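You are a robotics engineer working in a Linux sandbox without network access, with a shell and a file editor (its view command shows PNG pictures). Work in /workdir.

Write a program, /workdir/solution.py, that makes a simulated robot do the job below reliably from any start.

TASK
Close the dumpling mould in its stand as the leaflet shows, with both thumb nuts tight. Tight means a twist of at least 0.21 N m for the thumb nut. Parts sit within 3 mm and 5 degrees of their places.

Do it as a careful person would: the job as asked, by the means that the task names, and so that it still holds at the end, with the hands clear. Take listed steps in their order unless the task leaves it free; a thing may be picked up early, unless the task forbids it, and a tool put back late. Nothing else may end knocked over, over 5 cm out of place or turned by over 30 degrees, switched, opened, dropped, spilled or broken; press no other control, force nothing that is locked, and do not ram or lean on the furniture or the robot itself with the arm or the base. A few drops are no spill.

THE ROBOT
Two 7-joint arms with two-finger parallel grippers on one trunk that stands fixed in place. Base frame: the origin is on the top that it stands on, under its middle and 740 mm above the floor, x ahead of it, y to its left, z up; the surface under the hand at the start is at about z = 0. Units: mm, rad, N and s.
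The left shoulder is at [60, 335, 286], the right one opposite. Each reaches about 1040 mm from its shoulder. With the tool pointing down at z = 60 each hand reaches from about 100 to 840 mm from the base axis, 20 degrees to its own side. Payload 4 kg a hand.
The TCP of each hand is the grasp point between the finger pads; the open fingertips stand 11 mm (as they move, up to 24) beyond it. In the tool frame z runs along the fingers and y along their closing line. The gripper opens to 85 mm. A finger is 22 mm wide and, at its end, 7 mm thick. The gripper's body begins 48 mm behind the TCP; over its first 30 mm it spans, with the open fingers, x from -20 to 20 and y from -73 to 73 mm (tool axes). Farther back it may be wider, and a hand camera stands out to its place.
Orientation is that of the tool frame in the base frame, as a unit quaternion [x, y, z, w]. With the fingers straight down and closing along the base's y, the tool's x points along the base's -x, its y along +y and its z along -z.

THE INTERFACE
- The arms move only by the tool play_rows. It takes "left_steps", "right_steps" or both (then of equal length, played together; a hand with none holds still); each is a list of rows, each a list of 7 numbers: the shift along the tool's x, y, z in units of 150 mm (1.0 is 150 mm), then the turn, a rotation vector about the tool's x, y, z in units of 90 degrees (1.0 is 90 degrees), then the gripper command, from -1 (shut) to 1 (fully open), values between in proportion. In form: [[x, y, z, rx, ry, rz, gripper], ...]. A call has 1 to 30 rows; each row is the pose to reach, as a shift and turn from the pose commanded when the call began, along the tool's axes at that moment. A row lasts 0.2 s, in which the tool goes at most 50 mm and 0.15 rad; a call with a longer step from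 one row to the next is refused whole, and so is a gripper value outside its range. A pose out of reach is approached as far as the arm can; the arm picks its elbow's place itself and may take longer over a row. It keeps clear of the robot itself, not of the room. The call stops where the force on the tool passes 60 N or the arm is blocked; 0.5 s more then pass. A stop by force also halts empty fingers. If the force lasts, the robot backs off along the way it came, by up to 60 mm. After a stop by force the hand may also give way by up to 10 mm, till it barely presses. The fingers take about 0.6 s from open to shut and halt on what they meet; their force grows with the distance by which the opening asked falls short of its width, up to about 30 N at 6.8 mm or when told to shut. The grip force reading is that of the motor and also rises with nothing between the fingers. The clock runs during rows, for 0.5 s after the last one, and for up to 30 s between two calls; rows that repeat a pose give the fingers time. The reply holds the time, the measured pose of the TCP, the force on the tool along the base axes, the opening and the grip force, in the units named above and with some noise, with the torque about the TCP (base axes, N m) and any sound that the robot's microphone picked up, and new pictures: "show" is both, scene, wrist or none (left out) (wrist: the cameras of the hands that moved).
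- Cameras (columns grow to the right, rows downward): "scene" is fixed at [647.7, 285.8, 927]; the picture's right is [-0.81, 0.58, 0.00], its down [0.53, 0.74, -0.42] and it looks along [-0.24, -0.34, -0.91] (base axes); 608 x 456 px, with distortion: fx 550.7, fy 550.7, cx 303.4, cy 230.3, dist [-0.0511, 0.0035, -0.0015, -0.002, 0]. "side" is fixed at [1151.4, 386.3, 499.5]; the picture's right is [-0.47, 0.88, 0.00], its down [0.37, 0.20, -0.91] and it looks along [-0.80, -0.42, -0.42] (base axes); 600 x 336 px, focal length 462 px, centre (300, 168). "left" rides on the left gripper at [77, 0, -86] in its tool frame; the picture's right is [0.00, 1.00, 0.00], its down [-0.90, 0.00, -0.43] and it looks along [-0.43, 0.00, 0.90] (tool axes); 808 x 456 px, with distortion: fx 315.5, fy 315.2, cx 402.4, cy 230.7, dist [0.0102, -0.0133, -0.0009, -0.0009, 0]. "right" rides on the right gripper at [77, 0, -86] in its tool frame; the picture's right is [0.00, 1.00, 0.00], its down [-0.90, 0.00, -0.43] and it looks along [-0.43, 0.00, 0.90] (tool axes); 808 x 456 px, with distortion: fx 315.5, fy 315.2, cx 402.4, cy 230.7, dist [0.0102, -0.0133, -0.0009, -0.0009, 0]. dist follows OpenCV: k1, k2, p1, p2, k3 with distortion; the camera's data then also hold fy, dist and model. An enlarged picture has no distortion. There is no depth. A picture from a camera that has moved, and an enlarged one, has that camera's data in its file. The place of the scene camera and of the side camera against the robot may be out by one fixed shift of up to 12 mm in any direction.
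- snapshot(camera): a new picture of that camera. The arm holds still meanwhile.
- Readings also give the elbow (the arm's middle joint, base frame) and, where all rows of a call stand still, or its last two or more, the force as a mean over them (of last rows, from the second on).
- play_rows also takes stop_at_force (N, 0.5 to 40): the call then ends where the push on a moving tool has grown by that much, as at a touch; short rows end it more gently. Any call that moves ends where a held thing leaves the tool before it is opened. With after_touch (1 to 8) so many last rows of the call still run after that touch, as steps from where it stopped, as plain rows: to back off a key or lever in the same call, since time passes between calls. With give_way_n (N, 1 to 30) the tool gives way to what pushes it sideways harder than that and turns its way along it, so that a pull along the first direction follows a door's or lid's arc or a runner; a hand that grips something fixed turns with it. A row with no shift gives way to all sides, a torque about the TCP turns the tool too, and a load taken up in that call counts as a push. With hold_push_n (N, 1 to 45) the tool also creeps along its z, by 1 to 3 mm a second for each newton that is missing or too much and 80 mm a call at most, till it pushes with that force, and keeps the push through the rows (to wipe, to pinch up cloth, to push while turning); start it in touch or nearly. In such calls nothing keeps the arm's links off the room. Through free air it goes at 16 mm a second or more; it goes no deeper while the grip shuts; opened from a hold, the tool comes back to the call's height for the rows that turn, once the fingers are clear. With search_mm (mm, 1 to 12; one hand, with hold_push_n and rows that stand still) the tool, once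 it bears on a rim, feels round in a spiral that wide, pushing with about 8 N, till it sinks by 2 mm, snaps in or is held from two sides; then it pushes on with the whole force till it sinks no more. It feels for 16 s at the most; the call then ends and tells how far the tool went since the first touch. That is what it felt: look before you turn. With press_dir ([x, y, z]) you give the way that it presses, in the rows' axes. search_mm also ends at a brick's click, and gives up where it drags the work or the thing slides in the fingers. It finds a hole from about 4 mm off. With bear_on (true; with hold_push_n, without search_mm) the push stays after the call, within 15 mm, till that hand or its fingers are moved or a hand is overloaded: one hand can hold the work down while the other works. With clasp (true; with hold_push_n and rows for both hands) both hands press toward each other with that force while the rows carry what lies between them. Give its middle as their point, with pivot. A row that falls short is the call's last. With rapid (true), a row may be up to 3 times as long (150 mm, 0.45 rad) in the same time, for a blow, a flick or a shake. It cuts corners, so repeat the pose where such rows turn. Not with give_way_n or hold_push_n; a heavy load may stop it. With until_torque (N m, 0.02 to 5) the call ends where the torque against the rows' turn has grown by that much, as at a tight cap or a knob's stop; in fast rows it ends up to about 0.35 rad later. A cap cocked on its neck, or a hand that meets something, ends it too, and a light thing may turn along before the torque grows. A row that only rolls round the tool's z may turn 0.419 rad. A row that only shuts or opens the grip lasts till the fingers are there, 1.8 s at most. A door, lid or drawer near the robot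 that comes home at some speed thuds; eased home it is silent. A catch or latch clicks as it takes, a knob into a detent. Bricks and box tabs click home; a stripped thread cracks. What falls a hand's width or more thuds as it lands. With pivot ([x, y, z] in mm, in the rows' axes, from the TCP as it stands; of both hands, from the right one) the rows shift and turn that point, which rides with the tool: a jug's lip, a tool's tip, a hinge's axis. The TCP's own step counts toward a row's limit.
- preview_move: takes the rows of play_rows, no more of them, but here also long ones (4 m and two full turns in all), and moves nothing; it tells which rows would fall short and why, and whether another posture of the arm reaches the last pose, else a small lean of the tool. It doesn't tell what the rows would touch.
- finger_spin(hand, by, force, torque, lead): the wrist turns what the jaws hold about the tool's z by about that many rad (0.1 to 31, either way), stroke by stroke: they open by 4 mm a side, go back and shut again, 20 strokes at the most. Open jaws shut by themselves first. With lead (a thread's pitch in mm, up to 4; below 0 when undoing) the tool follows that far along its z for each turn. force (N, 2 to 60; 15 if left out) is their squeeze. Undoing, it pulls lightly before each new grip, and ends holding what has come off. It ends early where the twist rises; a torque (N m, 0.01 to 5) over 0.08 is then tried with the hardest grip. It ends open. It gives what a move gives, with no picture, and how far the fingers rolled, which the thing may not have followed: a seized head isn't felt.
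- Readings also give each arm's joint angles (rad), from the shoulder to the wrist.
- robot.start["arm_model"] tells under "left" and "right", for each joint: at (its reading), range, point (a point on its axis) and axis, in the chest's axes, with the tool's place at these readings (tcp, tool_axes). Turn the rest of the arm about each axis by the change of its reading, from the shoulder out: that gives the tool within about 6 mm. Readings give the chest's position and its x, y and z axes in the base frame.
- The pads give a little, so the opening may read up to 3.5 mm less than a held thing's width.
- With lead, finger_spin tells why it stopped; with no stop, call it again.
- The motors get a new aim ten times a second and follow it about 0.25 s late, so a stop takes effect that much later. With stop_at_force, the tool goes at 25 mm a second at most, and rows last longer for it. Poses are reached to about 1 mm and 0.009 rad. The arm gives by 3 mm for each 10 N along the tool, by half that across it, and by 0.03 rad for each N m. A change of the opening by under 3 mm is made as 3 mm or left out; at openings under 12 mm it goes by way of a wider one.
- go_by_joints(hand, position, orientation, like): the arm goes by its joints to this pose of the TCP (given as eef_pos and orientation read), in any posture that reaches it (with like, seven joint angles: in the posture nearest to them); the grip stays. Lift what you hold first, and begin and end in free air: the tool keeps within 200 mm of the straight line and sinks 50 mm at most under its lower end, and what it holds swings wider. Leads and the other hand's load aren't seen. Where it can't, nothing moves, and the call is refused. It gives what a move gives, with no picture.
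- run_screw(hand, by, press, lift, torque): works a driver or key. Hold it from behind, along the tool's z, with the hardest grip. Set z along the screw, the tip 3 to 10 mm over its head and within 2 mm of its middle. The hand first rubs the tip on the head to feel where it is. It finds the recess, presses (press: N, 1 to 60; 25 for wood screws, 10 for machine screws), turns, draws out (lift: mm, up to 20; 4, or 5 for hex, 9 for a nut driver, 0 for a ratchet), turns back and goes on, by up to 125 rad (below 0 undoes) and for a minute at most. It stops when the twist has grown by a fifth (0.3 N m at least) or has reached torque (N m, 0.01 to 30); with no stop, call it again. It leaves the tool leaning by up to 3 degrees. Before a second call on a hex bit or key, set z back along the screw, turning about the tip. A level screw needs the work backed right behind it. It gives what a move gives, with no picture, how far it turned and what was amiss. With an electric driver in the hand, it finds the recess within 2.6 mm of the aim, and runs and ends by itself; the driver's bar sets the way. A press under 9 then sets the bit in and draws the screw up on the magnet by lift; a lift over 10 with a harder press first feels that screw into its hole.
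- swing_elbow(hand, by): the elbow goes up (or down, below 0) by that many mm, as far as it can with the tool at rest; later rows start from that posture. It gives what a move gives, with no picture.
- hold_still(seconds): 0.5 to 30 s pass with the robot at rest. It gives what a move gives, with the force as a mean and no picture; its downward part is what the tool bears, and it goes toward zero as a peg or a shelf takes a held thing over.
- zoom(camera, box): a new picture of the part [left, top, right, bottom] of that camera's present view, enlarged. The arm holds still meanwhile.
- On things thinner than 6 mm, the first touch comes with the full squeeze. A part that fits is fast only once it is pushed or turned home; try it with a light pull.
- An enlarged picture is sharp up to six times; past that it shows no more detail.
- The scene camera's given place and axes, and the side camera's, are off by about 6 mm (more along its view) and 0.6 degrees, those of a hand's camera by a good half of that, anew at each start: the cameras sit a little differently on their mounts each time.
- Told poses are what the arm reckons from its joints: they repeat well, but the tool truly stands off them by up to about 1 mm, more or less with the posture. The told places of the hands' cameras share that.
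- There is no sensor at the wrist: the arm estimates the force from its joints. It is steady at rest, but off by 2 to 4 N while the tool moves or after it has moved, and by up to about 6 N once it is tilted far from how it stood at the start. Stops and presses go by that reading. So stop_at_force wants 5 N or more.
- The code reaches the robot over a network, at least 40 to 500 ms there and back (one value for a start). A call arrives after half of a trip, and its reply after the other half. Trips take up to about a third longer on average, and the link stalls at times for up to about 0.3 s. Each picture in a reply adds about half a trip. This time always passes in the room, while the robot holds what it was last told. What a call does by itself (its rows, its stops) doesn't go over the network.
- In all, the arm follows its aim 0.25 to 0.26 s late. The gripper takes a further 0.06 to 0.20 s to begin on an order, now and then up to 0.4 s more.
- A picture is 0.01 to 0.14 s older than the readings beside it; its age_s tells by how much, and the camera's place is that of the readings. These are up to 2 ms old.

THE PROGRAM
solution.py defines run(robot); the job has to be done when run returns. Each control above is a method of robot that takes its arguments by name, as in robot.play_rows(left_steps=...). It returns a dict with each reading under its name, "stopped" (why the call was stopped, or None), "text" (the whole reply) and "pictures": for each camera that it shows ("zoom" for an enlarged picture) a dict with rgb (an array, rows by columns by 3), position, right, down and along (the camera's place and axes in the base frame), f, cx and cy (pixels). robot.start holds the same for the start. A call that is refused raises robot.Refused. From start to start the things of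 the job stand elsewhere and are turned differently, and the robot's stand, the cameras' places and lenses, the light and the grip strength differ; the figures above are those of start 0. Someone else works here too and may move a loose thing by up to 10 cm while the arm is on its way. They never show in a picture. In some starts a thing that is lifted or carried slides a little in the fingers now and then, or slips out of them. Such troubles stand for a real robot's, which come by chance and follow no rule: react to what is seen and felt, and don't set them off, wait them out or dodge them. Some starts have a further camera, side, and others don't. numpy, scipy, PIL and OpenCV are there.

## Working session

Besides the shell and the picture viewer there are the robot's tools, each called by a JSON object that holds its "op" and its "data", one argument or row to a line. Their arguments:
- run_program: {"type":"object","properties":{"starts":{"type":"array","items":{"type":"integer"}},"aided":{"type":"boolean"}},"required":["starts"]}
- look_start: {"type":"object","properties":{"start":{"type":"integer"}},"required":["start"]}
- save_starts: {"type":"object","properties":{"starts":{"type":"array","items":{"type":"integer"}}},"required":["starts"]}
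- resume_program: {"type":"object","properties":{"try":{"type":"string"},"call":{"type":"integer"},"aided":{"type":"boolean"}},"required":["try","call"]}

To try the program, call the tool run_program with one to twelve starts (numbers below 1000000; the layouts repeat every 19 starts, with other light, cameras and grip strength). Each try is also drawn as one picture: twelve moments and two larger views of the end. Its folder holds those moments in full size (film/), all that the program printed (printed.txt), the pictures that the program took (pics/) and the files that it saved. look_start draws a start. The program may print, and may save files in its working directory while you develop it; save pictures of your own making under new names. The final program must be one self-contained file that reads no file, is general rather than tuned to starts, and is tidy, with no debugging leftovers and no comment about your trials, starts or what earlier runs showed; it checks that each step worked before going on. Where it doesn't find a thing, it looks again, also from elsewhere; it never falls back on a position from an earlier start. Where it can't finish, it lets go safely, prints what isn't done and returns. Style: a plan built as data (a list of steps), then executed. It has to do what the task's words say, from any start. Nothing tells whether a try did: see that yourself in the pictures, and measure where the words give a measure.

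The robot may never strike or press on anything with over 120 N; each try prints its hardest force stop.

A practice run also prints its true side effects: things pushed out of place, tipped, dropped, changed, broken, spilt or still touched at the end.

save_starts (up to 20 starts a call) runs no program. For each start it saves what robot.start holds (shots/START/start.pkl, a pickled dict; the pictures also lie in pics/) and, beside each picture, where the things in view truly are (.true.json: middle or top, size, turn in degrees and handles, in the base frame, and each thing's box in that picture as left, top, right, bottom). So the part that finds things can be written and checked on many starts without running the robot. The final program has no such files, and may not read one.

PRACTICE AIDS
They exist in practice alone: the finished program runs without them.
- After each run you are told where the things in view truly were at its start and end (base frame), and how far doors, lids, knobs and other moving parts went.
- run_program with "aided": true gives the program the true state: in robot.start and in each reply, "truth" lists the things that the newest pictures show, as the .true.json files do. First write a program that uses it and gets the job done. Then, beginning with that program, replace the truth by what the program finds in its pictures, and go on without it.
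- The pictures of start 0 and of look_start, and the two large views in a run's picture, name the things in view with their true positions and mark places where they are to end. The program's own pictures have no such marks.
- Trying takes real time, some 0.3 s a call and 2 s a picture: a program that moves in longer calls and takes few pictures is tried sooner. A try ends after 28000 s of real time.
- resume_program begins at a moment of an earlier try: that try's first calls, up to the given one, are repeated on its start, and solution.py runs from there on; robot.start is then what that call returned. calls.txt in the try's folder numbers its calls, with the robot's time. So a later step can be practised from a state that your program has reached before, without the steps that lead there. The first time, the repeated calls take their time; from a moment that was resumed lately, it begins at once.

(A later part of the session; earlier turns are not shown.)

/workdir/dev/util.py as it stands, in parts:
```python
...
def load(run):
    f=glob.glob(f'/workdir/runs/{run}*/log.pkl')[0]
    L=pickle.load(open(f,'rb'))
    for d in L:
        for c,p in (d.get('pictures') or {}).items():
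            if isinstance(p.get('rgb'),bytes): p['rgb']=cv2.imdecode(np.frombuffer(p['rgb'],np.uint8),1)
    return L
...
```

{"op": "run_program", "data": {
  "starts": [1000,1001,1002,1003,1004,1005,1006,1007,1008,1009,1010,1011]
}}

```text
start 1000: the program ran to its end; ended at 973 s after 342 calls; force stops 0; side effects: none; picture: runs/031_start1000/film.png
truly, at the start (base frame, mm): mould stand middle [325.0, 59.0, 41.0], turned 110.0 degrees; pink mould half middle [337.0, 204.0, 26.0], turned -144.0 degrees; blue mould half middle [480.0, -69.0, 26.0], turned -103.0 degrees; funnel plate middle [348.0, 405.0, 16.0], turned -17.0 degrees; thumb nut middle [486.0, 53.0, 9.0], turned 103.0 degrees; thumb nut middle [433.0, -234.0, 9.0], turned 80.0 degrees; leaflet middle [680.0, 150.0, 133.0], turned -87.0 degrees
truly, at the end (base frame, mm): mould stand middle [326.0, 60.0, 41.0], turned 110.0 degrees; pink mould half middle [330.0, 48.0, 40.0], turned 110.0 degrees; blue mould half middle [322.0, 72.0, 40.0], turned -70.0 degrees; funnel plate middle [326.0, 60.0, 82.0], turned -70.0 degrees; thumb nut middle [344.0, 11.0, 80.0], turned 120.0 degrees; thumb nut middle [308.0, 109.0, 80.0], turned 128.0 degrees
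The thumb nut by the pink half is down and bears a twist of 0.21 N m.
The thumb nut by the blue half is down and bears a twist of 0.21 N m.

start 1001: the program ran to its end; ended at 938 s after 454 calls; force stops 0; side effects: none; picture: runs/031_start1001/film.png
truly, at the start (base frame, mm): mould stand middle [226.0, 140.0, 41.0], turned -14.0 degrees; pink mould half middle [270.0, 324.0, 26.0], turned 174.0 degrees; blue mould half middle [306.0, -130.0, 26.0], turned 137.0 degrees; funnel plate middle [415.0, 301.0, 16.0], turned -153.0 degrees; thumb nut middle [295.0, 2.0, 9.0], turned 123.0 degrees; thumb nut middle [366.0, -14.0, 9.0], turned 172.0 degrees; leaflet middle [634.0, 216.0, 133.0], turned -91.0 degrees; sealed release wax tub middle [670.0, 690.0, 40.0], turned -78.0 degrees
truly, at the end (base frame, mm): mould stand middle [226.0, 141.0, 41.0], turned -15.0 degrees; pink mould half middle [214.0, 143.0, 40.0], turned -15.0 degrees; blue mould half middle [238.0, 137.0, 40.0], turned 165.0 degrees; funnel plate middle [226.0, 140.0, 82.0], turned -15.0 degrees; thumb nut middle [176.0, 154.0, 80.0], turned 165.0 degrees; thumb nut middle [276.0, 127.0, 80.0], turned -145.0 degrees
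Could not put the pink half in the stand: something is in the way of the pink half.
Could not lay the funnel plate on: the funnel plate has moved.
Could not lay the funnel plate on: the funnel plate slipped out of the fingers.
Could not start the first thumb nut: the thumb nut slipped out of the fingers.
The thumb nut by the pink half is down and bears a twist of 0.21 N m.
The thumb nut by the blue half is down and bears a twist of 0.21 N m.

start 1002: the program ran to its end; ended at 738 s after 317 calls; force stops 0; side effects: none; picture: runs/031_start1002/film.png
truly, at the start (base frame, mm): mould stand middle [210.0, 36.0, 41.0], turned -67.0 degrees; pink mould half middle [163.0, 202.0, 26.0], turned -167.0 degrees; blue mould half middle [397.0, -141.0, 26.0], turned -27.0 degrees; funnel plate middle [433.0, 227.0, 16.0], turned 111.0 degrees; thumb nut middle [343.0, 140.0, 9.0], turned 57.0 degrees; thumb nut middle [463.0, -13.0, 9.0], turned 131.0 degrees; leaflet middle [631.0, -8.0, 133.0], turned -94.0 degrees; sealed release wax tub middle [670.0, 590.0, 40.0], turned -78.0 degrees
truly, at the end (base frame, mm): mould stand middle [210.0, 35.0, 41.0], turned -67.0 degrees; pink mould half middle [206.0, 47.0, 40.0], turned -67.0 degrees; blue mould half middle [215.0, 24.0, 40.0], turned 114.0 degrees; funnel plate middle [210.0, 35.0, 82.0], turned 113.0 degrees; thumb nut middle [190.0, 83.0, 80.0], turned 109.0 degrees; thumb nut middle [231.0, -12.0, 80.0], turned -163.0 degrees
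Could not start the second thumb nut: the thumb nut has moved.
The thumb nut by the pink half is down and bears a twist of 0.21 N m.
The thumb nut by the blue half is down and bears a twist of 0.21 N m.

start 1003: the program ran to its end; ended at 833 s after 342 calls; force stops 0; side effects: none; picture: runs/031_start1003/film.png
truly, at the start (base frame, mm): mould stand middle [658.0, -89.0, 41.0], turned 179.0 degrees; pink mould half middle [570.0, 38.0, 26.0], turned 103.0 degrees; blue mould half middle [347.0, 158.0, 26.0], turned 178.0 degrees; funnel plate middle [446.0, -80.0, 16.0], turned 16.0 degrees; thumb nut middle [493.0, 216.0, 9.0], turned 9.0 degrees; thumb nut middle [209.0, 61.0, 9.0], turned -35.0 degrees; leaflet middle [458.0, -274.0, 133.0], turned -179.0 degrees
truly, at the end (base frame, mm): mould stand middle [657.0, -89.0, 41.0], turned 178.0 degrees; pink mould half middle [670.0, -89.0, 40.0], turned 178.0 degrees; blue mould half middle [644.0, -89.0, 40.0], turned -1.0 degrees; funnel plate middle [658.0, -88.0, 82.0], turned -1.0 degrees; thumb nut middle [709.0, -90.0, 80.0], turned 9.0 degrees; thumb nut middle [605.0, -88.0, 80.0], turned -38.0 degrees
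Could not start the second thumb nut: the thumb nut slipped out of the fingers.
Could not start the second thumb nut: the thumb nut slipped out of the fingers.
The thumb nut by the pink half is down and bears a twist of 0.21 N m.
The thumb nut by the blue half is down and bears a twist of 0.21 N m.

start 1004: the program ran to its end; ended at 828 s after 347 calls; force stops 0; side effects: none; picture: runs/031_start1004/film.png
truly, at the start (base frame, mm): mould stand middle [426.0, 44.0, 41.0], turned 102.0 degrees; pink mould half middle [406.0, 225.0, 26.0], turned -173.0 degrees; blue mould half middle [406.0, -126.0, 26.0], turned -26.0 degrees; funnel plate middle [449.0, 370.0, 16.0], turned 4.0 degrees; thumb nut middle [227.0, 68.0, 9.0], turned -22.0 degrees; thumb nut middle [285.0, 79.0, 9.0], turned 94.0 degrees; leaflet middle [663.0, 114.0, 133.0], turned -94.0 degrees
truly, at the end (base frame, mm): mould stand middle [426.0, 44.0, 41.0], turned 101.0 degrees; pink mould half middle [428.0, 32.0, 40.0], turned 101.0 degrees; blue mould half middle [423.0, 57.0, 40.0], turned -79.0 degrees; funnel plate middle [427.0, 44.0, 82.0], turned -79.0 degrees; thumb nut middle [415.0, 95.0, 80.0], turned 0.0 degrees; thumb nut middle [436.0, -7.0, 80.0], turned -165.0 degrees
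Could not lay the funnel plate on: the funnel plate slipped out of the fingers.
Could not start the second thumb nut: the thumb nut slipped out of the fingers.
The thumb nut by the pink half is down and bears a twist of 0.21 N m.
The thumb nut by the blue half is down and bears a twist of 0.21 N m.

start 1005: the program ran to its end; ended at 741 s after 329 calls; force stops 0; side effects: none; picture: runs/031_start1005/film.png
truly, at the start (base frame, mm): mould stand middle [303.0, 141.0, 41.0], turned -7.0 degrees; pink mould half middle [254.0, 318.0, 26.0], turned -131.0 degrees; blue mould half middle [430.0, -96.0, 26.0], turned 160.0 degrees; funnel plate middle [430.0, 338.0, 16.0], turned 107.0 degrees; thumb nut middle [507.0, -1.0, 9.0], turned 72.0 degrees; thumb nut middle [298.0, 22.0, 9.0], turned -133.0 degrees; leaflet middle [662.0, 221.0, 133.0], turned -93.0 degrees
truly, at the end (base frame, mm): mould stand middle [303.0, 142.0, 41.0], turned -7.0 degrees; pink mould half middle [290.0, 143.0, 40.0], turned -7.0 degrees; blue mould half middle [316.0, 140.0, 40.0], turned 173.0 degrees; funnel plate middle [303.0, 141.0, 82.0], turned -7.0 degrees; thumb nut middle [354.0, 135.0, 80.0], turned 116.0 degrees; thumb nut middle [251.0, 148.0, 80.0], turned -87.0 degrees
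Could not start the first thumb nut: the thumb nut has moved.
The thumb nut by the pink half is down and bears a twist of 0.21 N m.
The thumb nut by the blue half is down and bears a twist of 0.21 N m.

start 1006: the program ran to its end; ended at 825 s after 362 calls; force stops 0; side effects: none; picture: runs/031_start1006/film.png
truly, at the start (base frame, mm): mould stand middle [249.0, -24.0, 41.0], turned 149.0 degrees; pink mould half middle [392.0, 194.0, 26.0], turned 175.0 degrees; blue mould half middle [190.0, 175.0, 26.0], turned -2.0 degrees; funnel plate middle [475.0, 286.0, 16.0], turned -80.0 degrees; thumb nut middle [422.0, -138.0, 9.0], turned 154.0 degrees; thumb nut middle [490.0, 63.0, 9.0], turned 169.0 degrees; leaflet middle [693.0, 158.0, 133.0], turned -91.0 degrees
truly, at the end (base frame, mm): mould stand middle [249.0, -24.0, 41.0], turned 149.0 degrees; pink mould half middle [260.0, -30.0, 40.0], turned 149.0 degrees; blue mould half middle [238.0, -17.0, 40.0], turned -31.0 degrees; funnel plate middle [250.0, -24.0, 82.0], turned 149.0 degrees; thumb nut middle [294.0, -51.0, 80.0], turned -174.0 degrees; thumb nut middle [205.0, 3.0, 80.0], turned 170.0 degrees
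Could not lay the funnel plate on: the funnel plate slipped out of the fingers.
Could not lay the funnel plate on: the funnel plate slipped out of the fingers.
Could not lay the funnel plate on: the funnel plate slipped out of the fingers.
The thumb nut by the pink half is down and bears a twist of 0.21 N m.
The thumb nut by the blue half is down and bears a twist of 0.21 N m.

start 1007: the program ran to its end; ended at 921 s after 397 calls; force stops 0; side effects: none; picture: runs/031_start1007/film.png
truly, at the start (base frame, mm): mould stand middle [545.0, 20.0, 41.0], turned 73.0 degrees; pink mould half middle [711.0, 18.0, 26.0], turned 73.0 degrees; blue mould half middle [402.0, 8.0, 26.0], turned -103.0 degrees; funnel plate middle [613.0, -150.0, 16.0], turned 179.0 degrees; thumb nut middle [355.0, -93.0, 9.0], turned -91.0 degrees; thumb nut middle [318.0, -29.0, 9.0], turned 61.0 degrees; leaflet middle [444.0, -324.0, 133.0], turned -176.0 degrees
truly, at the end (base frame, mm): mould stand middle [545.0, 20.0, 41.0], turned 73.0 degrees; pink mould half middle [542.0, 8.0, 40.0], turned 73.0 degrees; blue mould half middle [549.0, 32.0, 40.0], turned -107.0 degrees; funnel plate middle [545.0, 20.0, 82.0], turned -107.0 degrees; thumb nut middle [530.0, -30.0, 80.0], turned -55.0 degrees; thumb nut middle [560.0, 70.0, 80.0], turned 73.0 degrees
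Could not start the second thumb nut: the thumb nut slipped out of the fingers.
Could not start the second thumb nut: the thumb nut slipped out of the fingers.
Could not start the second thumb nut: the thumb nut slipped out of the fingers.
The thumb nut by the pink half is down and bears a twist of 0.21 N m.
The thumb nut by the blue half is down and bears a twist of 0.21 N m.

start 1008: the program ran to its end; ended at 1689 s after 777 calls; force stops 0; side effects: none; picture: runs/031_start1008/film.png
truly, at the start (base frame, mm): mould stand middle [278.0, 51.0, 41.0], turned -109.0 degrees; pink mould half middle [247.0, 301.0, 26.0], turned -153.0 degrees; blue mould half middle [384.0, 193.0, 26.0], turned -72.0 degrees; funnel plate middle [345.0, 446.0, 16.0], turned 82.0 degrees; thumb nut middle [265.0, -204.0, 9.0], turned 109.0 degrees; thumb nut middle [456.0, 65.0, 9.0], turned 79.0 degrees; leaflet middle [627.0, 182.0, 133.0], turned -92.0 degrees
truly, at the end (base frame, mm): mould stand middle [279.0, 52.0, 41.0], turned -110.0 degrees; pink mould half middle [282.0, 64.0, 40.0], turned -110.0 degrees; blue mould half middle [274.0, 40.0, 40.0], turned 71.0 degrees; funnel plate middle [279.0, 52.0, 82.0], turned 70.0 degrees; thumb nut middle [261.0, 3.0, 80.0], turned 146.0 degrees; thumb nut middle [296.0, 101.0, 80.0], turned 90.0 degrees
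Could not slide the blue half down beside it: it is unclear how the blue half lies in the fingers.
Could not slide the blue half down beside it: the blue half slipped out of the fingers.
Could not slide the blue half down beside it: the right arm has no clear way to its goal.
Could not lay the funnel plate on: the funnel plate slipped out of the fingers.
The thumb nut by the pink half is down and bears a twist of 0.21 N m.
The thumb nut by the blue half is down, but the pads slip before the twist reads 0.21 N m.

start 1009: the program ran to its end; ended at 785 s after 311 calls; force stops 0; side effects: none; picture: runs/031_start1009/film.png
truly, at the start (base frame, mm): mould stand middle [272.0, 78.0, 41.0], turned 156.0 degrees; pink mould half middle [374.0, 215.0, 26.0], turned -143.0 degrees; blue mould half middle [460.0, -106.0, 26.0], turned 53.0 degrees; funnel plate middle [444.0, 397.0, 16.0], turned -167.0 degrees; thumb nut middle [468.0, 106.0, 9.0], turned -77.0 degrees; thumb nut middle [533.0, 36.0, 9.0], turned -175.0 degrees; leaflet middle [678.0, 132.0, 133.0], turned -92.0 degrees
truly, at the end (base frame, mm): mould stand middle [272.0, 77.0, 41.0], turned 156.0 degrees; pink mould half middle [284.0, 72.0, 40.0], turned 156.0 degrees; blue mould half middle [261.0, 82.0, 40.0], turned -25.0 degrees; funnel plate middle [273.0, 77.0, 82.0], turned 156.0 degrees; thumb nut middle [320.0, 56.0, 80.0], turned -73.0 degrees; thumb nut middle [225.0, 99.0, 80.0], turned -23.0 degrees
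The thumb nut by the pink half is down and bears a twist of 0.21 N m.
The thumb nut by the blue half is down and bears a twist of 0.21 N m.

start 1010: the program ran to its end; ended at 803 s after 332 calls; force stops 0; side effects: none; picture: runs/031_start1010/film.png
truly, at the start (base frame, mm): mould stand middle [460.0, 40.0, 41.0], turned -147.0 degrees; pink mould half middle [630.0, 107.0, 26.0], turned 120.0 degrees; blue mould half middle [224.0, -7.0, 26.0], turned 23.0 degrees; funnel plate middle [672.0, -104.0, 16.0], turned 26.0 degrees; thumb nut middle [279.0, -67.0, 9.0], turned -90.0 degrees; thumb nut middle [305.0, -186.0, 9.0], turned -116.0 degrees; leaflet middle [435.0, -339.0, 133.0], turned -179.0 degrees
truly, at the end (base frame, mm): mould stand middle [459.0, 41.0, 41.0], turned -147.0 degrees; pink mould half middle [469.0, 47.0, 40.0], turned -147.0 degrees; blue mould half middle [448.0, 34.0, 40.0], turned 33.0 degrees; funnel plate middle [458.0, 41.0, 82.0], turned 33.0 degrees; thumb nut middle [502.0, 69.0, 80.0], turned -58.0 degrees; thumb nut middle [415.0, 12.0, 80.0], turned -59.0 degrees
The thumb nut by the pink half is down and bears a twist of 0.21 N m.
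The thumb nut by the blue half is down and bears a twist of 0.21 N m.

start 1011: the program ran to its end; ended at 987 s after 396 calls; force stops 0; side effects: none; picture: runs/031_start1011/film.png
truly, at the start (base frame, mm): mould stand middle [515.0, 155.0, 41.0], turned 139.0 degrees; pink mould half middle [683.0, 20.0, 26.0], turned 117.0 degrees; blue mould half middle [444.0, -143.0, 26.0], turned -153.0 degrees; funnel plate middle [844.0, -69.0, 16.0], turned -123.0 degrees; thumb nut middle [519.0, -168.0, 9.0], turned -90.0 degrees; thumb nut middle [522.0, -120.0, 9.0], turned 0.0 degrees; leaflet middle [593.0, -322.0, 133.0], turned -177.0 degrees
truly, at the end (base frame, mm): mould stand middle [514.0, 155.0, 41.0], turned 139.0 degrees; pink mould half middle [523.0, 148.0, 40.0], turned 139.0 degrees; blue mould half middle [505.0, 164.0, 40.0], turned -41.0 degrees; funnel plate middle [515.0, 156.0, 82.0], turned 139.0 degrees; thumb nut middle [475.0, 189.0, 80.0], turned -16.0 degrees; thumb nut middle [554.0, 121.0, 80.0], turned 49.0 degrees
Could not slide the blue half down beside it: the right arm was stopped: it fell short of its goal.
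Could not start the second thumb nut: the thumb nut slipped out of the fingers.
Could not start the second thumb nut: the thumb nut slipped out of the fingers.
The thumb nut by the pink half is down and bears a twist of 0.21 N m.
The thumb nut by the blue half is down and bears a twist of 0.21 N m.
```

```bash
cd /workdir/runs/031_start1008; ls; head -c 1500 calls.txt; echo; tail -60 calls.txt | cut -c1-230
```

```text
calls.txt
film
film.png
pics
printed.txt
solution.py
1 0.2 s snapshot
2 0.6 s snapshot
3 1.0 s snapshot
4 1.8 s preview_move
5 5.3 s play_rows
6 5.6 s preview_move
7 9.3 s play_rows
8 9.5 s snapshot
9 10.4 s preview_move
10 15.5 s play_rows
11 16.6 s play_rows
12 17.8 s play_rows
13 18.0 s snapshot
14 20.0 s preview_move
15 22.9 s play_rows
16 23.2 s snapshot
17 25.1 s preview_move
18 28.1 s play_rows
19 28.4 s snapshot
20 30.3 s preview_move
21 33.5 s play_rows
22 33.7 s snapshot
23 35.5 s preview_move
24 37.5 s play_rows
25 37.8 s snapshot
26 39.2 s play_rows
27 41.8 s play_rows
28 42.0 s snapshot
29 44.1 s play_rows
30 45.6 s play_rows
31 46.6 s preview_move
32 51.2 s play_rows
33 52.4 s play_rows
34 52.6 s snapshot
35 54.3 s play_rows
36 54.5 s snapshot
37 56.0 s play_rows
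38 58.1 s play_rows
39 59.6 s play_rows
40 61.0 s play_rows
41 62.4 s play_rows
42 62.6 s snapshot
43 64.0 s play_rows
44 65.6 s play_rows
45 66.9 s play_rows
46 67.2 s snapshot
47 67.8 s preview_move
48 69.8 s play_rows
49 70.0 s snapshot
50 72.2 s preview_move
51 77.4 s play_rows
52 79.4 s play_rows
53 80.6 s play_rows
54 80.8 s snapshot
55 82.2 s play_rows
56 84.8 s play_rows
57 85.0 s snapshot
58 87.1 s play_rows
59 88.6 s play_rows
60 89.8 s preview_move
61 94.8 s play_rows
62 95.9 s play_rows
63 97.1 s play_rows
64 98.3 s play_rows
65 98.5 s snapshot
66 101.7 s play_rows
67 102.8 s play_rows
68 104.2 s play_rows
69 105.7 s play_rows
70 106.7 s play_rows
71 107.0 s preview_move
72 108.2 s play_rows
73 108.4 s snapshot
74 109.0 s preview_move
75 111.9
718 1434.3 s play_rows
719 1437.1 s play_rows
720 1441.4 s play_rows
721 1446.4 s play_rows
722 1451.3 s play_rows
723 1452.5 s play_rows
724 1456.8 s play_rows
725 1461.8 s play_rows
726 1466.9 s play_rows
727 1468.1 s play_rows
728 1472.3 s play_rows
729 1477.3 s play_rows
730 1482.2 s play_rows
731 1483.4 s play_rows
732 1487.6 s play_rows
733 1492.5 s play_rows
734 1497.5 s play_rows
735 1498.7 s play_rows
736 1503.1 s play_rows
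737 1508.2 s play_rows
738 1513.2 s play_rows
739 1515.1 s play_rows
740 1519.0 s play_rows
741 1535.2 s finger_spin
742 1539.1 s play_rows
743 1544.1 s play_rows
744 1549.2 s play_rows
745 1550.3 s play_rows
746 1554.2 s play_rows
747 1560.2 s finger_spin
748 1564.0 s play_rows
749 1568.9 s play_rows
750 1573.9 s play_rows
751 1575.0 s play_rows
752 1578.6 s play_rows
753 1594.7 s finger_spin
754 1598.4 s play_rows
755 1603.4 s play_rows
756 1608.3 s play_rows
757 1609.5 s play_rows
758 1613.2 s play_rows
759 1620.3 s finger_spin
760 1624.1 s play_rows
761 1629.0 s play_rows
762 1634.0 s play_rows
763 1635.2 s play_rows
764 1638.9 s play_rows
765 1646.6 s finger_spin
766 1650.3 s play_rows
767 1655.3 s play_rows
768 1660.3 s play_rows
769 1661.4 s play_rows
770 1665.1 s play_rows
771 1679.4 s finger_spin
772 1680.7 s play_rows
773 1681.1 s snapshot
774 1681.7 s preview_move
775 1686.3 s play_rows
776 1687.5 s play_rows
777 1688.6 s play_rows
```

View /workdir/runs/031_start1008/film.png

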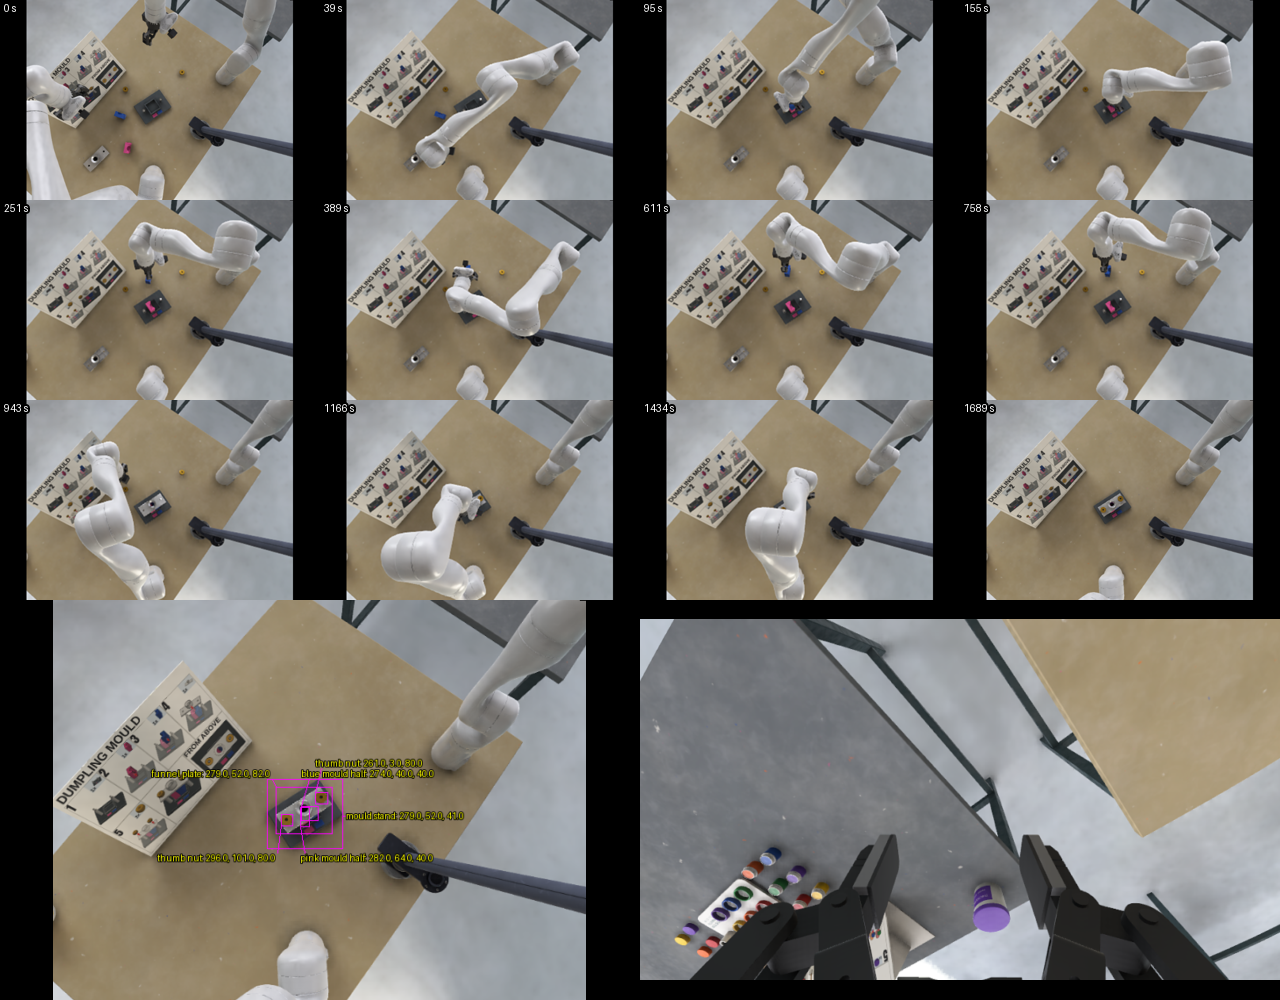

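```bash
cd /workdir/dev; cat t_tight.py; cat util.py | head -40; python3 t_tight.py 030_start239 030_start242 030_start2 030_start7 030_start11 2>&1 | cut -c1-250 | head -60; ls ../runs
```

```text
from t_fit import *
# per nut: angle beyond six turns, call by call, once it is near the seat
for run in sys.argv[1:]:
    L=load(run)
    ff=[max(e['state']['left_finger_force'],e['state']['right_finger_force']) for e in L]
    print('==',run,'grip',np.percentile(ff,95))
    tracks=[]
    for e in L:
        for t in e.get('truth') or []:
            if 'nut' in t['name'] and 79<=t['centre'][2]<=88:
                st=[s for s in e['truth'] if 'stand' in s['name']]
                if not st or abs(np.hypot(*np.subtract(t['centre'][:2],st[0]['centre'][:2]))-52)>3: continue
                side=np.sign(np.subtract(t['centre'][:2],st[0]['centre'][:2])@[math.cos(math.radians(st[0]['yaw'])),math.sin(math.radians(st[0]['yaw']))])
                k=[k for k in tracks if k['side']==side]
                if not k: tracks.append(dict(side=side,yaw=t['yaw']-st[0]['yaw'],tot=0,log=[])); k=tracks[-1:]
                k=k[0]; y=t['yaw']-st[0]['yaw']; d=(k['yaw']-y+60)%360-60; k['tot']+=d; k['yaw']=y
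                if d and k['tot']>2100: k['log'].append((round(e['state']['t']),int(k['tot']-2160)))
    for k in tracks: print('  ',k['log'] or k['tot'])
import pickle, cv2, numpy as np, glob
def load(run):
    f=glob.glob(f'/workdir/runs/{run}*/log.pkl')[0]
    L=pickle.load(open(f,'rb'))
    for d in L:
        for c,p in (d.get('pictures') or {}).items():
            if isinstance(p.get('rgb'),bytes): p['rgb']=cv2.imdecode(np.frombuffer(p['rgb'],np.uint8),1)
    return L
def pics(L): return {d['tag']:(list(d['pictures'].values())[0],d['state']) for d in L if d.get('tag') and d.get('pictures')}
def mont(ims,out,cols=2,scale=1,labels=None):
    ims=[np.ascontiguousarray(i[:,:,::-1]) for i in ims]
    if labels:
        for i,l in zip(ims,labels): cv2.putText(i,str(l),(5,22),0,0.7,(0,0,255),2)
    h=max(i.shape[0] for i in ims); w=max(i.shape[1] for i in ims)
    ims=[cv2.copyMakeBorder(i,0,h-i.shape[0],0,w-i.shape[1],0) for i in ims]
    while len(ims)%cols: ims.append(np.zeros_like(ims[0]))
    m=np.vstack([np.hstack(ims[k:k+cols]) for k in range(0,len(ims),cols)])
    if scale!=1: m=cv2.resize(m,None,fx=scale,fy=scale,interpolation=cv2.INTER_AREA if scale<1 else cv2.INTER_CUBIC)
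    cv2.imwrite('/workdir/pics/'+out+'.png',m)
== 030_start239 grip 20.1
   [(1209, 11), (1218, 12), (1224, 13), (1238, 14), (1252, 15), (1267, 16), (1282, 17), (1308, 18), (1312, 17), (1327, 18), (1359, 19), (1413, 20)]
   1649.0
== 030_start242 grip 26.0
   [(1422, 18), (1438, 19), (1443, 20), (1448, 21), (1458, 22), (1468, 23), (1474, 24), (1487, 25), (1502, 26)]
   221.0
== 030_start2 grip 42.1
   [(698, 19), (705, 22), (709, 23), (714, 24), (718, 25), (729, 26), (733, 27), (748, 28), (758, 29), (763, 30), (777, 31)]
   [(930, 22), (937, 24), (946, 25), (950, 26), (960, 27), (965, 28), (975, 29), (990, 30), (994, 31), (1004, 32)]
== 030_start7 grip 29.2
   [(689, 18), (696, 19), (705, 20), (710, 21), (722, 22), (727, 23), (738, 24), (748, 25), (758, 26), (774, 27)]
   [(933, 19), (940, 20), (949, 21), (954, 22), (965, 23), (970, 24), (985, 25), (996, 26), (1011, 27), (1017, 28), (1041, 29), (1067, 30)]
== 030_start11 grip 28.1
   [(942, 17), (949, 18), (958, 19), (963, 20), (964, 21), (979, 22), (989, 23), (994, 24), (1004, 25), (1020, 26), (1054, 27), (1061, 26), (1068, 27), (1096, 26), (1118, 27), (1120, 26), (1124, 27), (1156, 26), (1160, 27)]
   [(1184, 19), (1191, 20), (1200, 21), (1205, 22), (1215, 23), (1220, 24), (1236, 25), (1246, 26), (1261, 27), (1266, 28)]
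002_start0
003_start0
004_start16
005_start16
006_start16
007_start16
008_start16
009_start16
010_start16
011_start16
012_start16
013_start16
014_start16
015_start0
015_start1
015_start2
015_start3
016_start16
017_start0
017_start1
017_start10
017_start11
017_start2
017_start3
017_start4
017_start5
017_start6
017_start7
017_start8
017_start9
018_start16
019_start10
019_start11
019_start12
019_start13
019_start14
019_start15
019_start4
019_start5
019_start6
019_start7
019_start8
019_start9
021_start0
021_start1
021_start17
021_start2
022_start17
023_start0
024_start0
024_start10
024_start17
024_start7
025_start10
026_start0
026_start11
026_start12
026_start13
026_start14
026_start15
026_start17
026_start18
026_start3
026_start5
026_start7
026_start8
027_start17
027_start210
027_start211
027_start213
027_start215
027_start218
027_start219
027_start222
027_start224
027_start225
027_start5
027_start7
028_start0
028_start1
028_start2
028_start231
028_start232
028_start234
028_start237
028_start238
028_start239
028_start240
028_start242
028_start246
029_start10
029_start11
029_start2
029_start231
029_start232
029_start237
029_start239
029_start242
029_start3
029_start7
030_start11
030_start2
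030_start231
030_start239
030_start242
030_start7
031_start1000
031_start1001
031_start1002
031_start1003
031_start1004
031_start1005
031_start1006
031_start1007
031_start1008
031_start1009
031_start1010
031_start1011
```

View /workdir/runs/031_start1011/film.png

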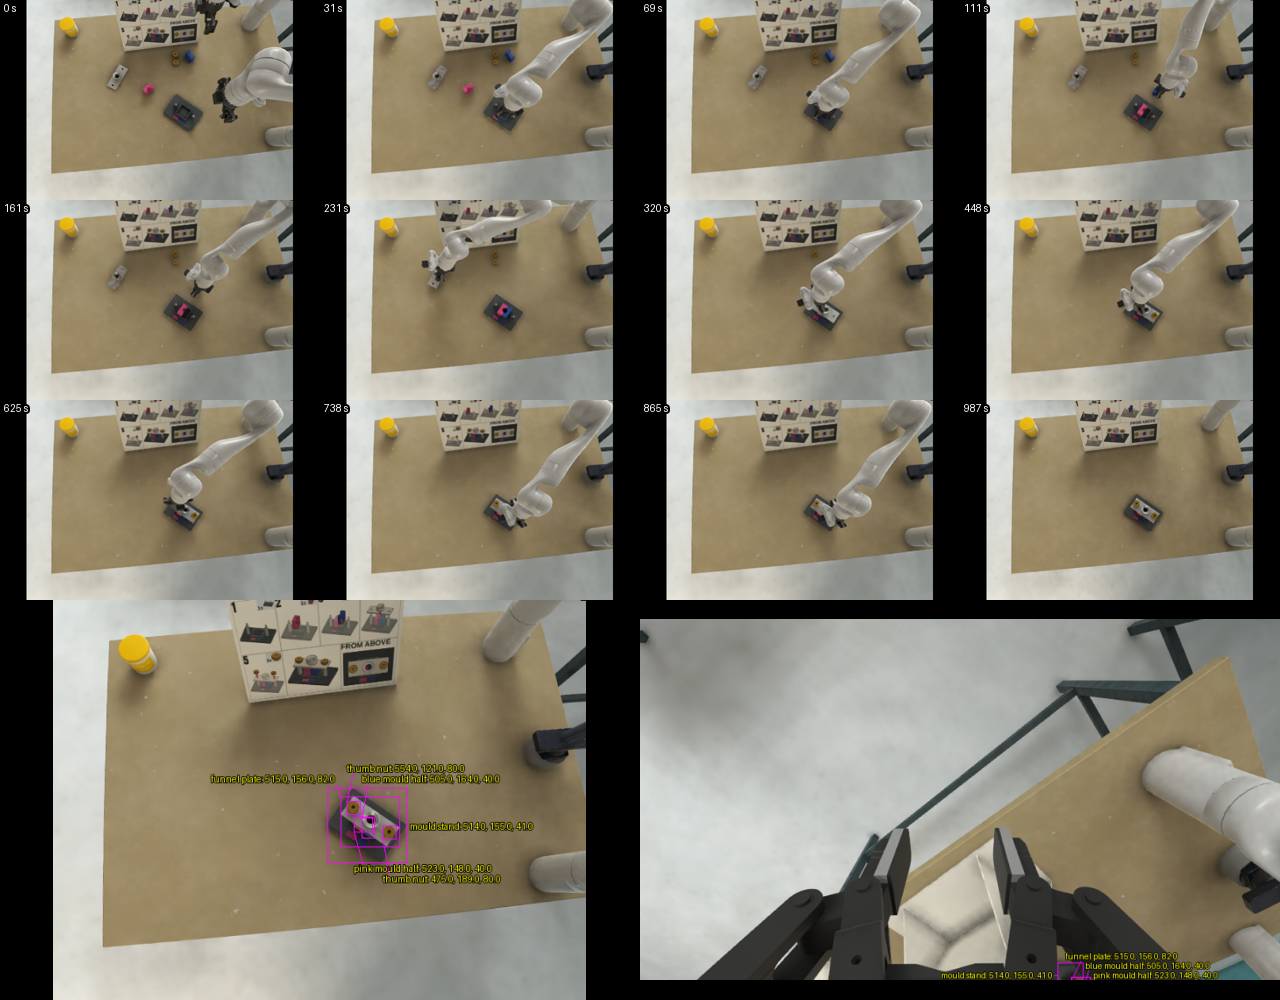

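```bash
cd /workdir/runs/031_start1008; ls pics | grep png | wc -l; ls pics | grep png | tr '\n' ' ' | cut -c1-2500; cat pics/$(ls pics | grep json | sed -n 20p) | head -c 900
```

```text
161
000_left.png 000_right.png 000_scene.png 000_side.png 001_scene.png 002_left.png 003_right.png 009_scene.png 015_right.png 019_right.png 023_right.png 027_right.png 030_right.png 034_right.png 042_right.png 044_right.png 051_right.png 056_right.png 060_right.png 066_right.png 070_right.png 079_right.png 089_right.png 092_right.png 093_right.png 097_right.png 100_right.png 104_right.png 107_right.png 114_right.png 118_right.png 121_right.png 135_right.png 136_right.png 139_right.png 143_right.png 147_right.png 151_right.png 154_right.png 159_right.png 163_right.png 175_right.png 180_right.png 184_right.png 189_right.png 190_right.png 194_right.png 199_right.png 203_right.png 208_right.png 211_right.png 214_right.png 217_right.png 223_right.png 227_right.png 230_right.png 242_right.png 243_right.png 246_right.png 249_right.png 252_right.png 256_right.png 259_right.png 264_right.png 267_right.png 279_right.png 284_right.png 289_right.png 293_right.png 294_right.png 297_right.png 301_right.png 307_right.png 311_right.png 315_right.png 319_right.png 322_right.png 325_right.png 328_right.png 331_right.png 341_right.png 345_right.png 349_right.png 354_right.png 355_right.png 358_right.png 362_right.png 367_right.png 372_right.png 376_right.png 379_right.png 382_right.png 385_right.png 389_right.png 392_right.png 403_right.png 407_right.png 413_right.png 417_right.png 418_right.png 421_right.png 425_right.png 430_right.png 435_right.png 438_right.png 441_right.png 444_right.png 450_right.png 454_right.png 457_right.png 469_right.png 473_right.png 477_right.png 480_right.png 497_right.png 500_right.png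 503_right.png 506_right.png 513_right.png 515_right.png 522_right.png 526_right.png 533_left.png 536_left.png 540_left.png 543_left.png 546_left.png 549_left.png 558_left.png 559_left.png 562_left.png 565_left.png 568_left.png 572_left.png 576_left.png 579_left.png 582_left.png 587_left.png 589_left.png 593_left.png 597_left.png 601_left.png 605_left.png 606_left.png 609_left.png 614_left.png 616_left.png 619_left.png 624_left.png 628_left.png 632_left.png 633_left.png 636_left.png 643_left.png 645_left.png 649_left.png 654_left.png 657_left.png 733_left.png 736_left.png 838_left.png 
{"position": [405.7, 117.3, 165.1], "right": [-0.9619, -0.2735, -0.0012], "down": [-0.2474, 0.8683, 0.43], "along": [-0.1166, 0.4139, -0.9028], "f": 315.5, "cx": 402.4, "cy": 230.7, "fy": 315.2, "dist": [0.0102, -0.0133, -0.0009, -0.0009, 0], "model": "radial", "age_s": 0.026}
```

```bash
cd /workdir/dev; cat > t_m.py <<'EOF'
import sys, cv2, glob, numpy as np
run, lo, hi = sys.argv[1], int(sys.argv[2]), int(sys.argv[3])
cols = int(sys.argv[4]) if len(sys.argv) > 4 else 6
fs = [f for f in sorted(glob.glob(f'/workdir/runs/{run}/pics/*.png')) if lo <= int(f.split('/')[-1].split('_')[0]) <= hi]
ims = []
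for f in fs:
    im = cv2.imread(f)
    if im.shape[1] == 808: im = im[60:456, 170:634]
    im = cv2.resize(im, (1560 // cols, int(1560 // cols * 396 / 464)), interpolation=cv2.INTER_AREA)
    cv2.putText(im, f.split('/')[-1][:-4], (4, 16), 0, 0.5, (0, 0, 255), 2)
    ims.append(im)
while len(ims) % cols: ims.append(np.zeros_like(ims[0]))
cv2.imwrite('/workdir/pics/a.png', np.vstack([np.hstack(ims[k:k + cols]) for k in range(0, len(ims), cols)]))
EOF
python3 t_m.py 031_start1008 60 230 6
```

```text
(no output)
```

View /workdir/pics/a.png

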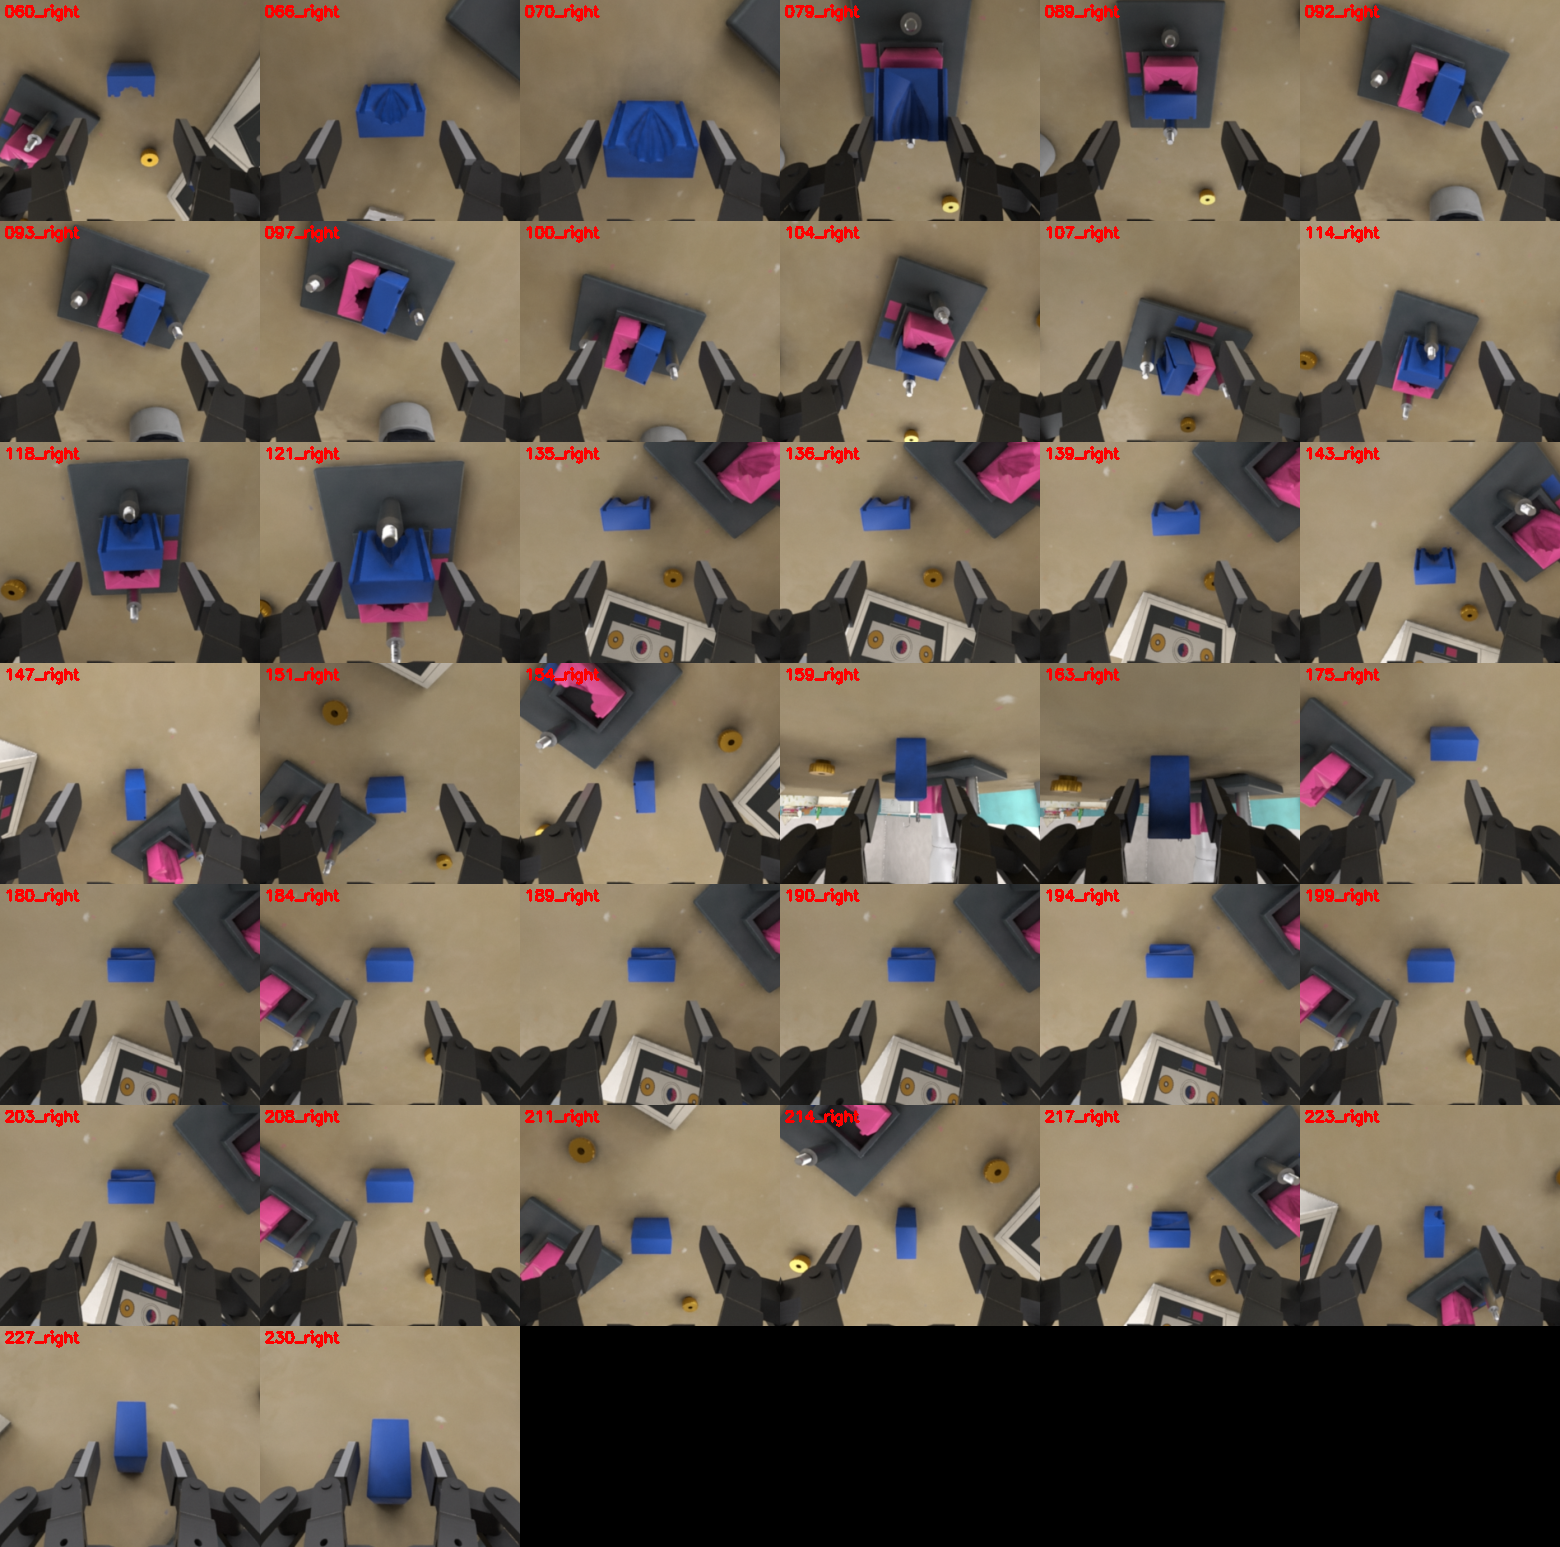

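```bash
cd /workdir/dev; python3 t_m.py 031_start1008 240 526 9
```

```text
(no output)
```

View /workdir/pics/a.png

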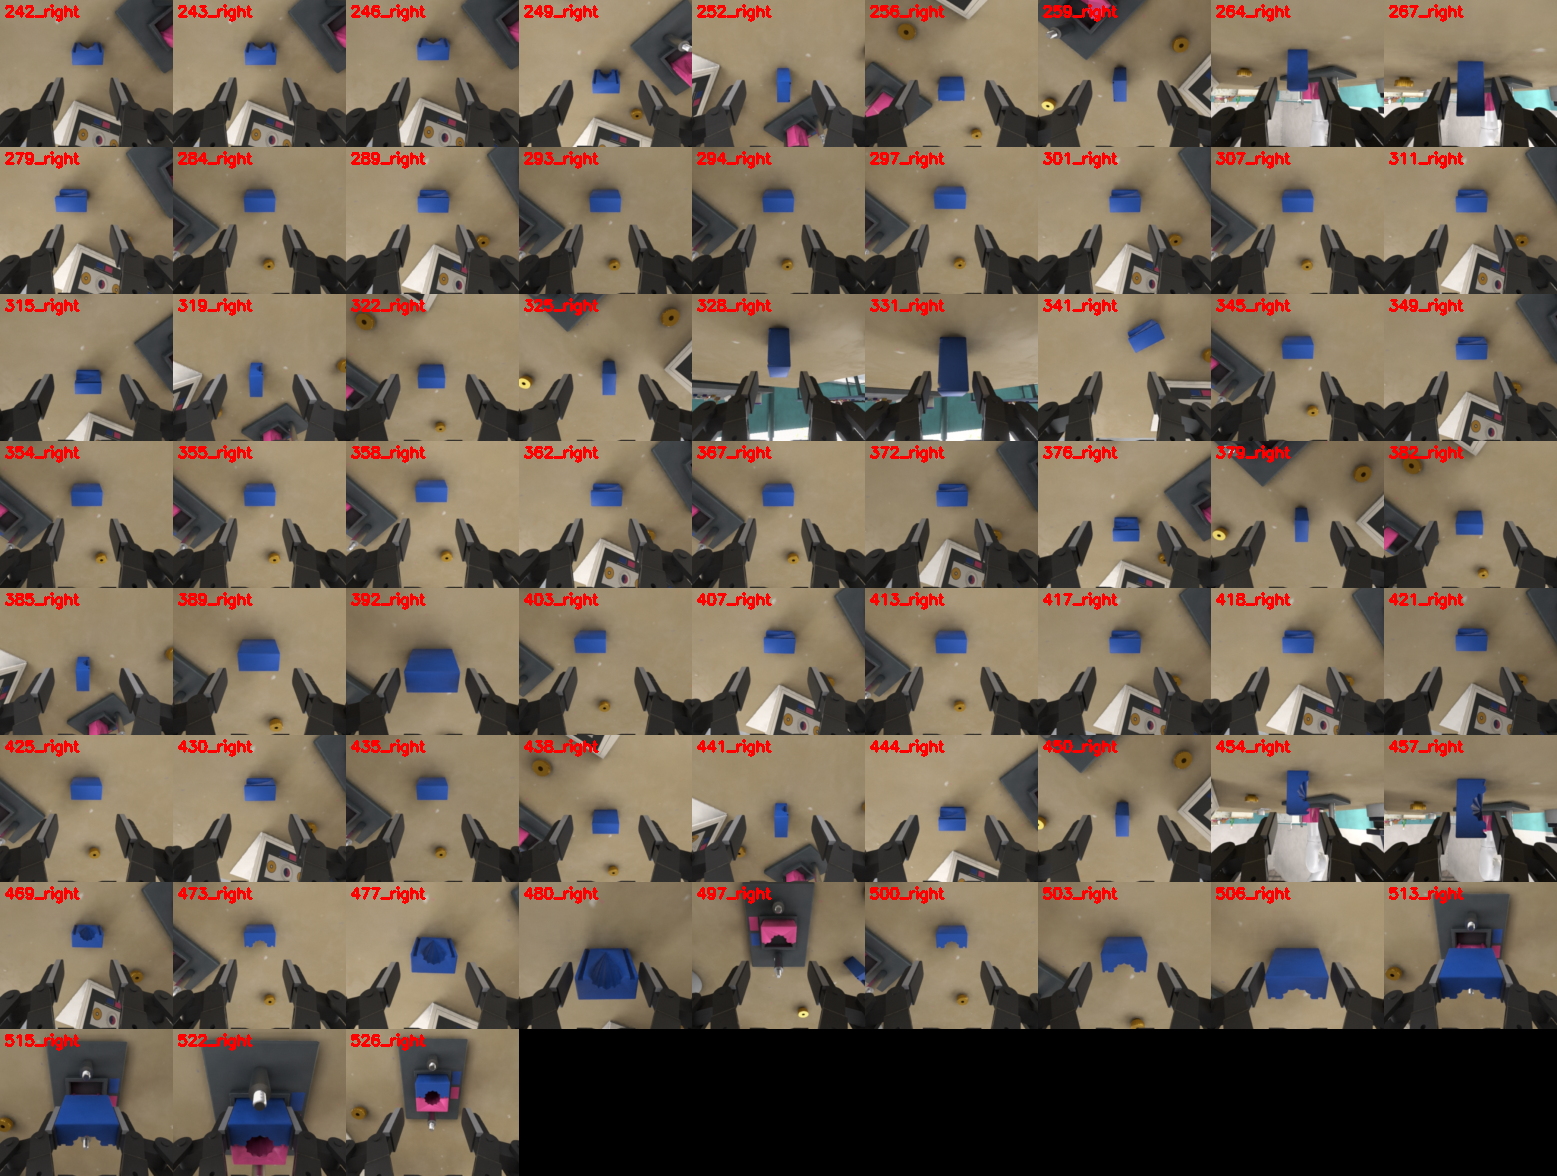

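```bash
cd /workdir/runs/031_start1008; sed -n 55,80p calls.txt | tr '\n' ';'; python3 - <<'EOF'
import cv2, numpy as np, json
ims=[cv2.imread(f'pics/{n}_right.png') for n in ('070','079','089','121')]
for n in ('070','079','089','121'): print(n, json.load(open(f'pics/{n}_right.json'))['position'])
cv2.imwrite('/workdir/pics/a.png', np.vstack([np.hstack(ims[:2]),np.hstack(ims[2:])]))
EOF
```

```text
55 82.2 s play_rows;56 84.8 s play_rows;57 85.0 s snapshot;58 87.1 s play_rows;59 88.6 s play_rows;60 89.8 s preview_move;61 94.8 s play_rows;62 95.9 s play_rows;63 97.1 s play_rows;64 98.3 s play_rows;65 98.5 s snapshot;66 101.7 s play_rows;67 102.8 s play_rows;68 104.2 s play_rows;69 105.7 s play_rows;70 106.7 s play_rows;71 107.0 s preview_move;72 108.2 s play_rows;73 108.4 s snapshot;74 109.0 s preview_move;75 111.9 s play_rows;76 112.2 s snapshot;77 112.8 s snapshot;78 113.4 s preview_move;79 114.8 s play_rows;80 115.1 s snapshot;070 [408.0, 118.6, 126.8]
079 [298.0, 107.6, 211.1]
089 [303.7, 121.8, 231.0]
121 [245.2, -36.4, 163.1]
```

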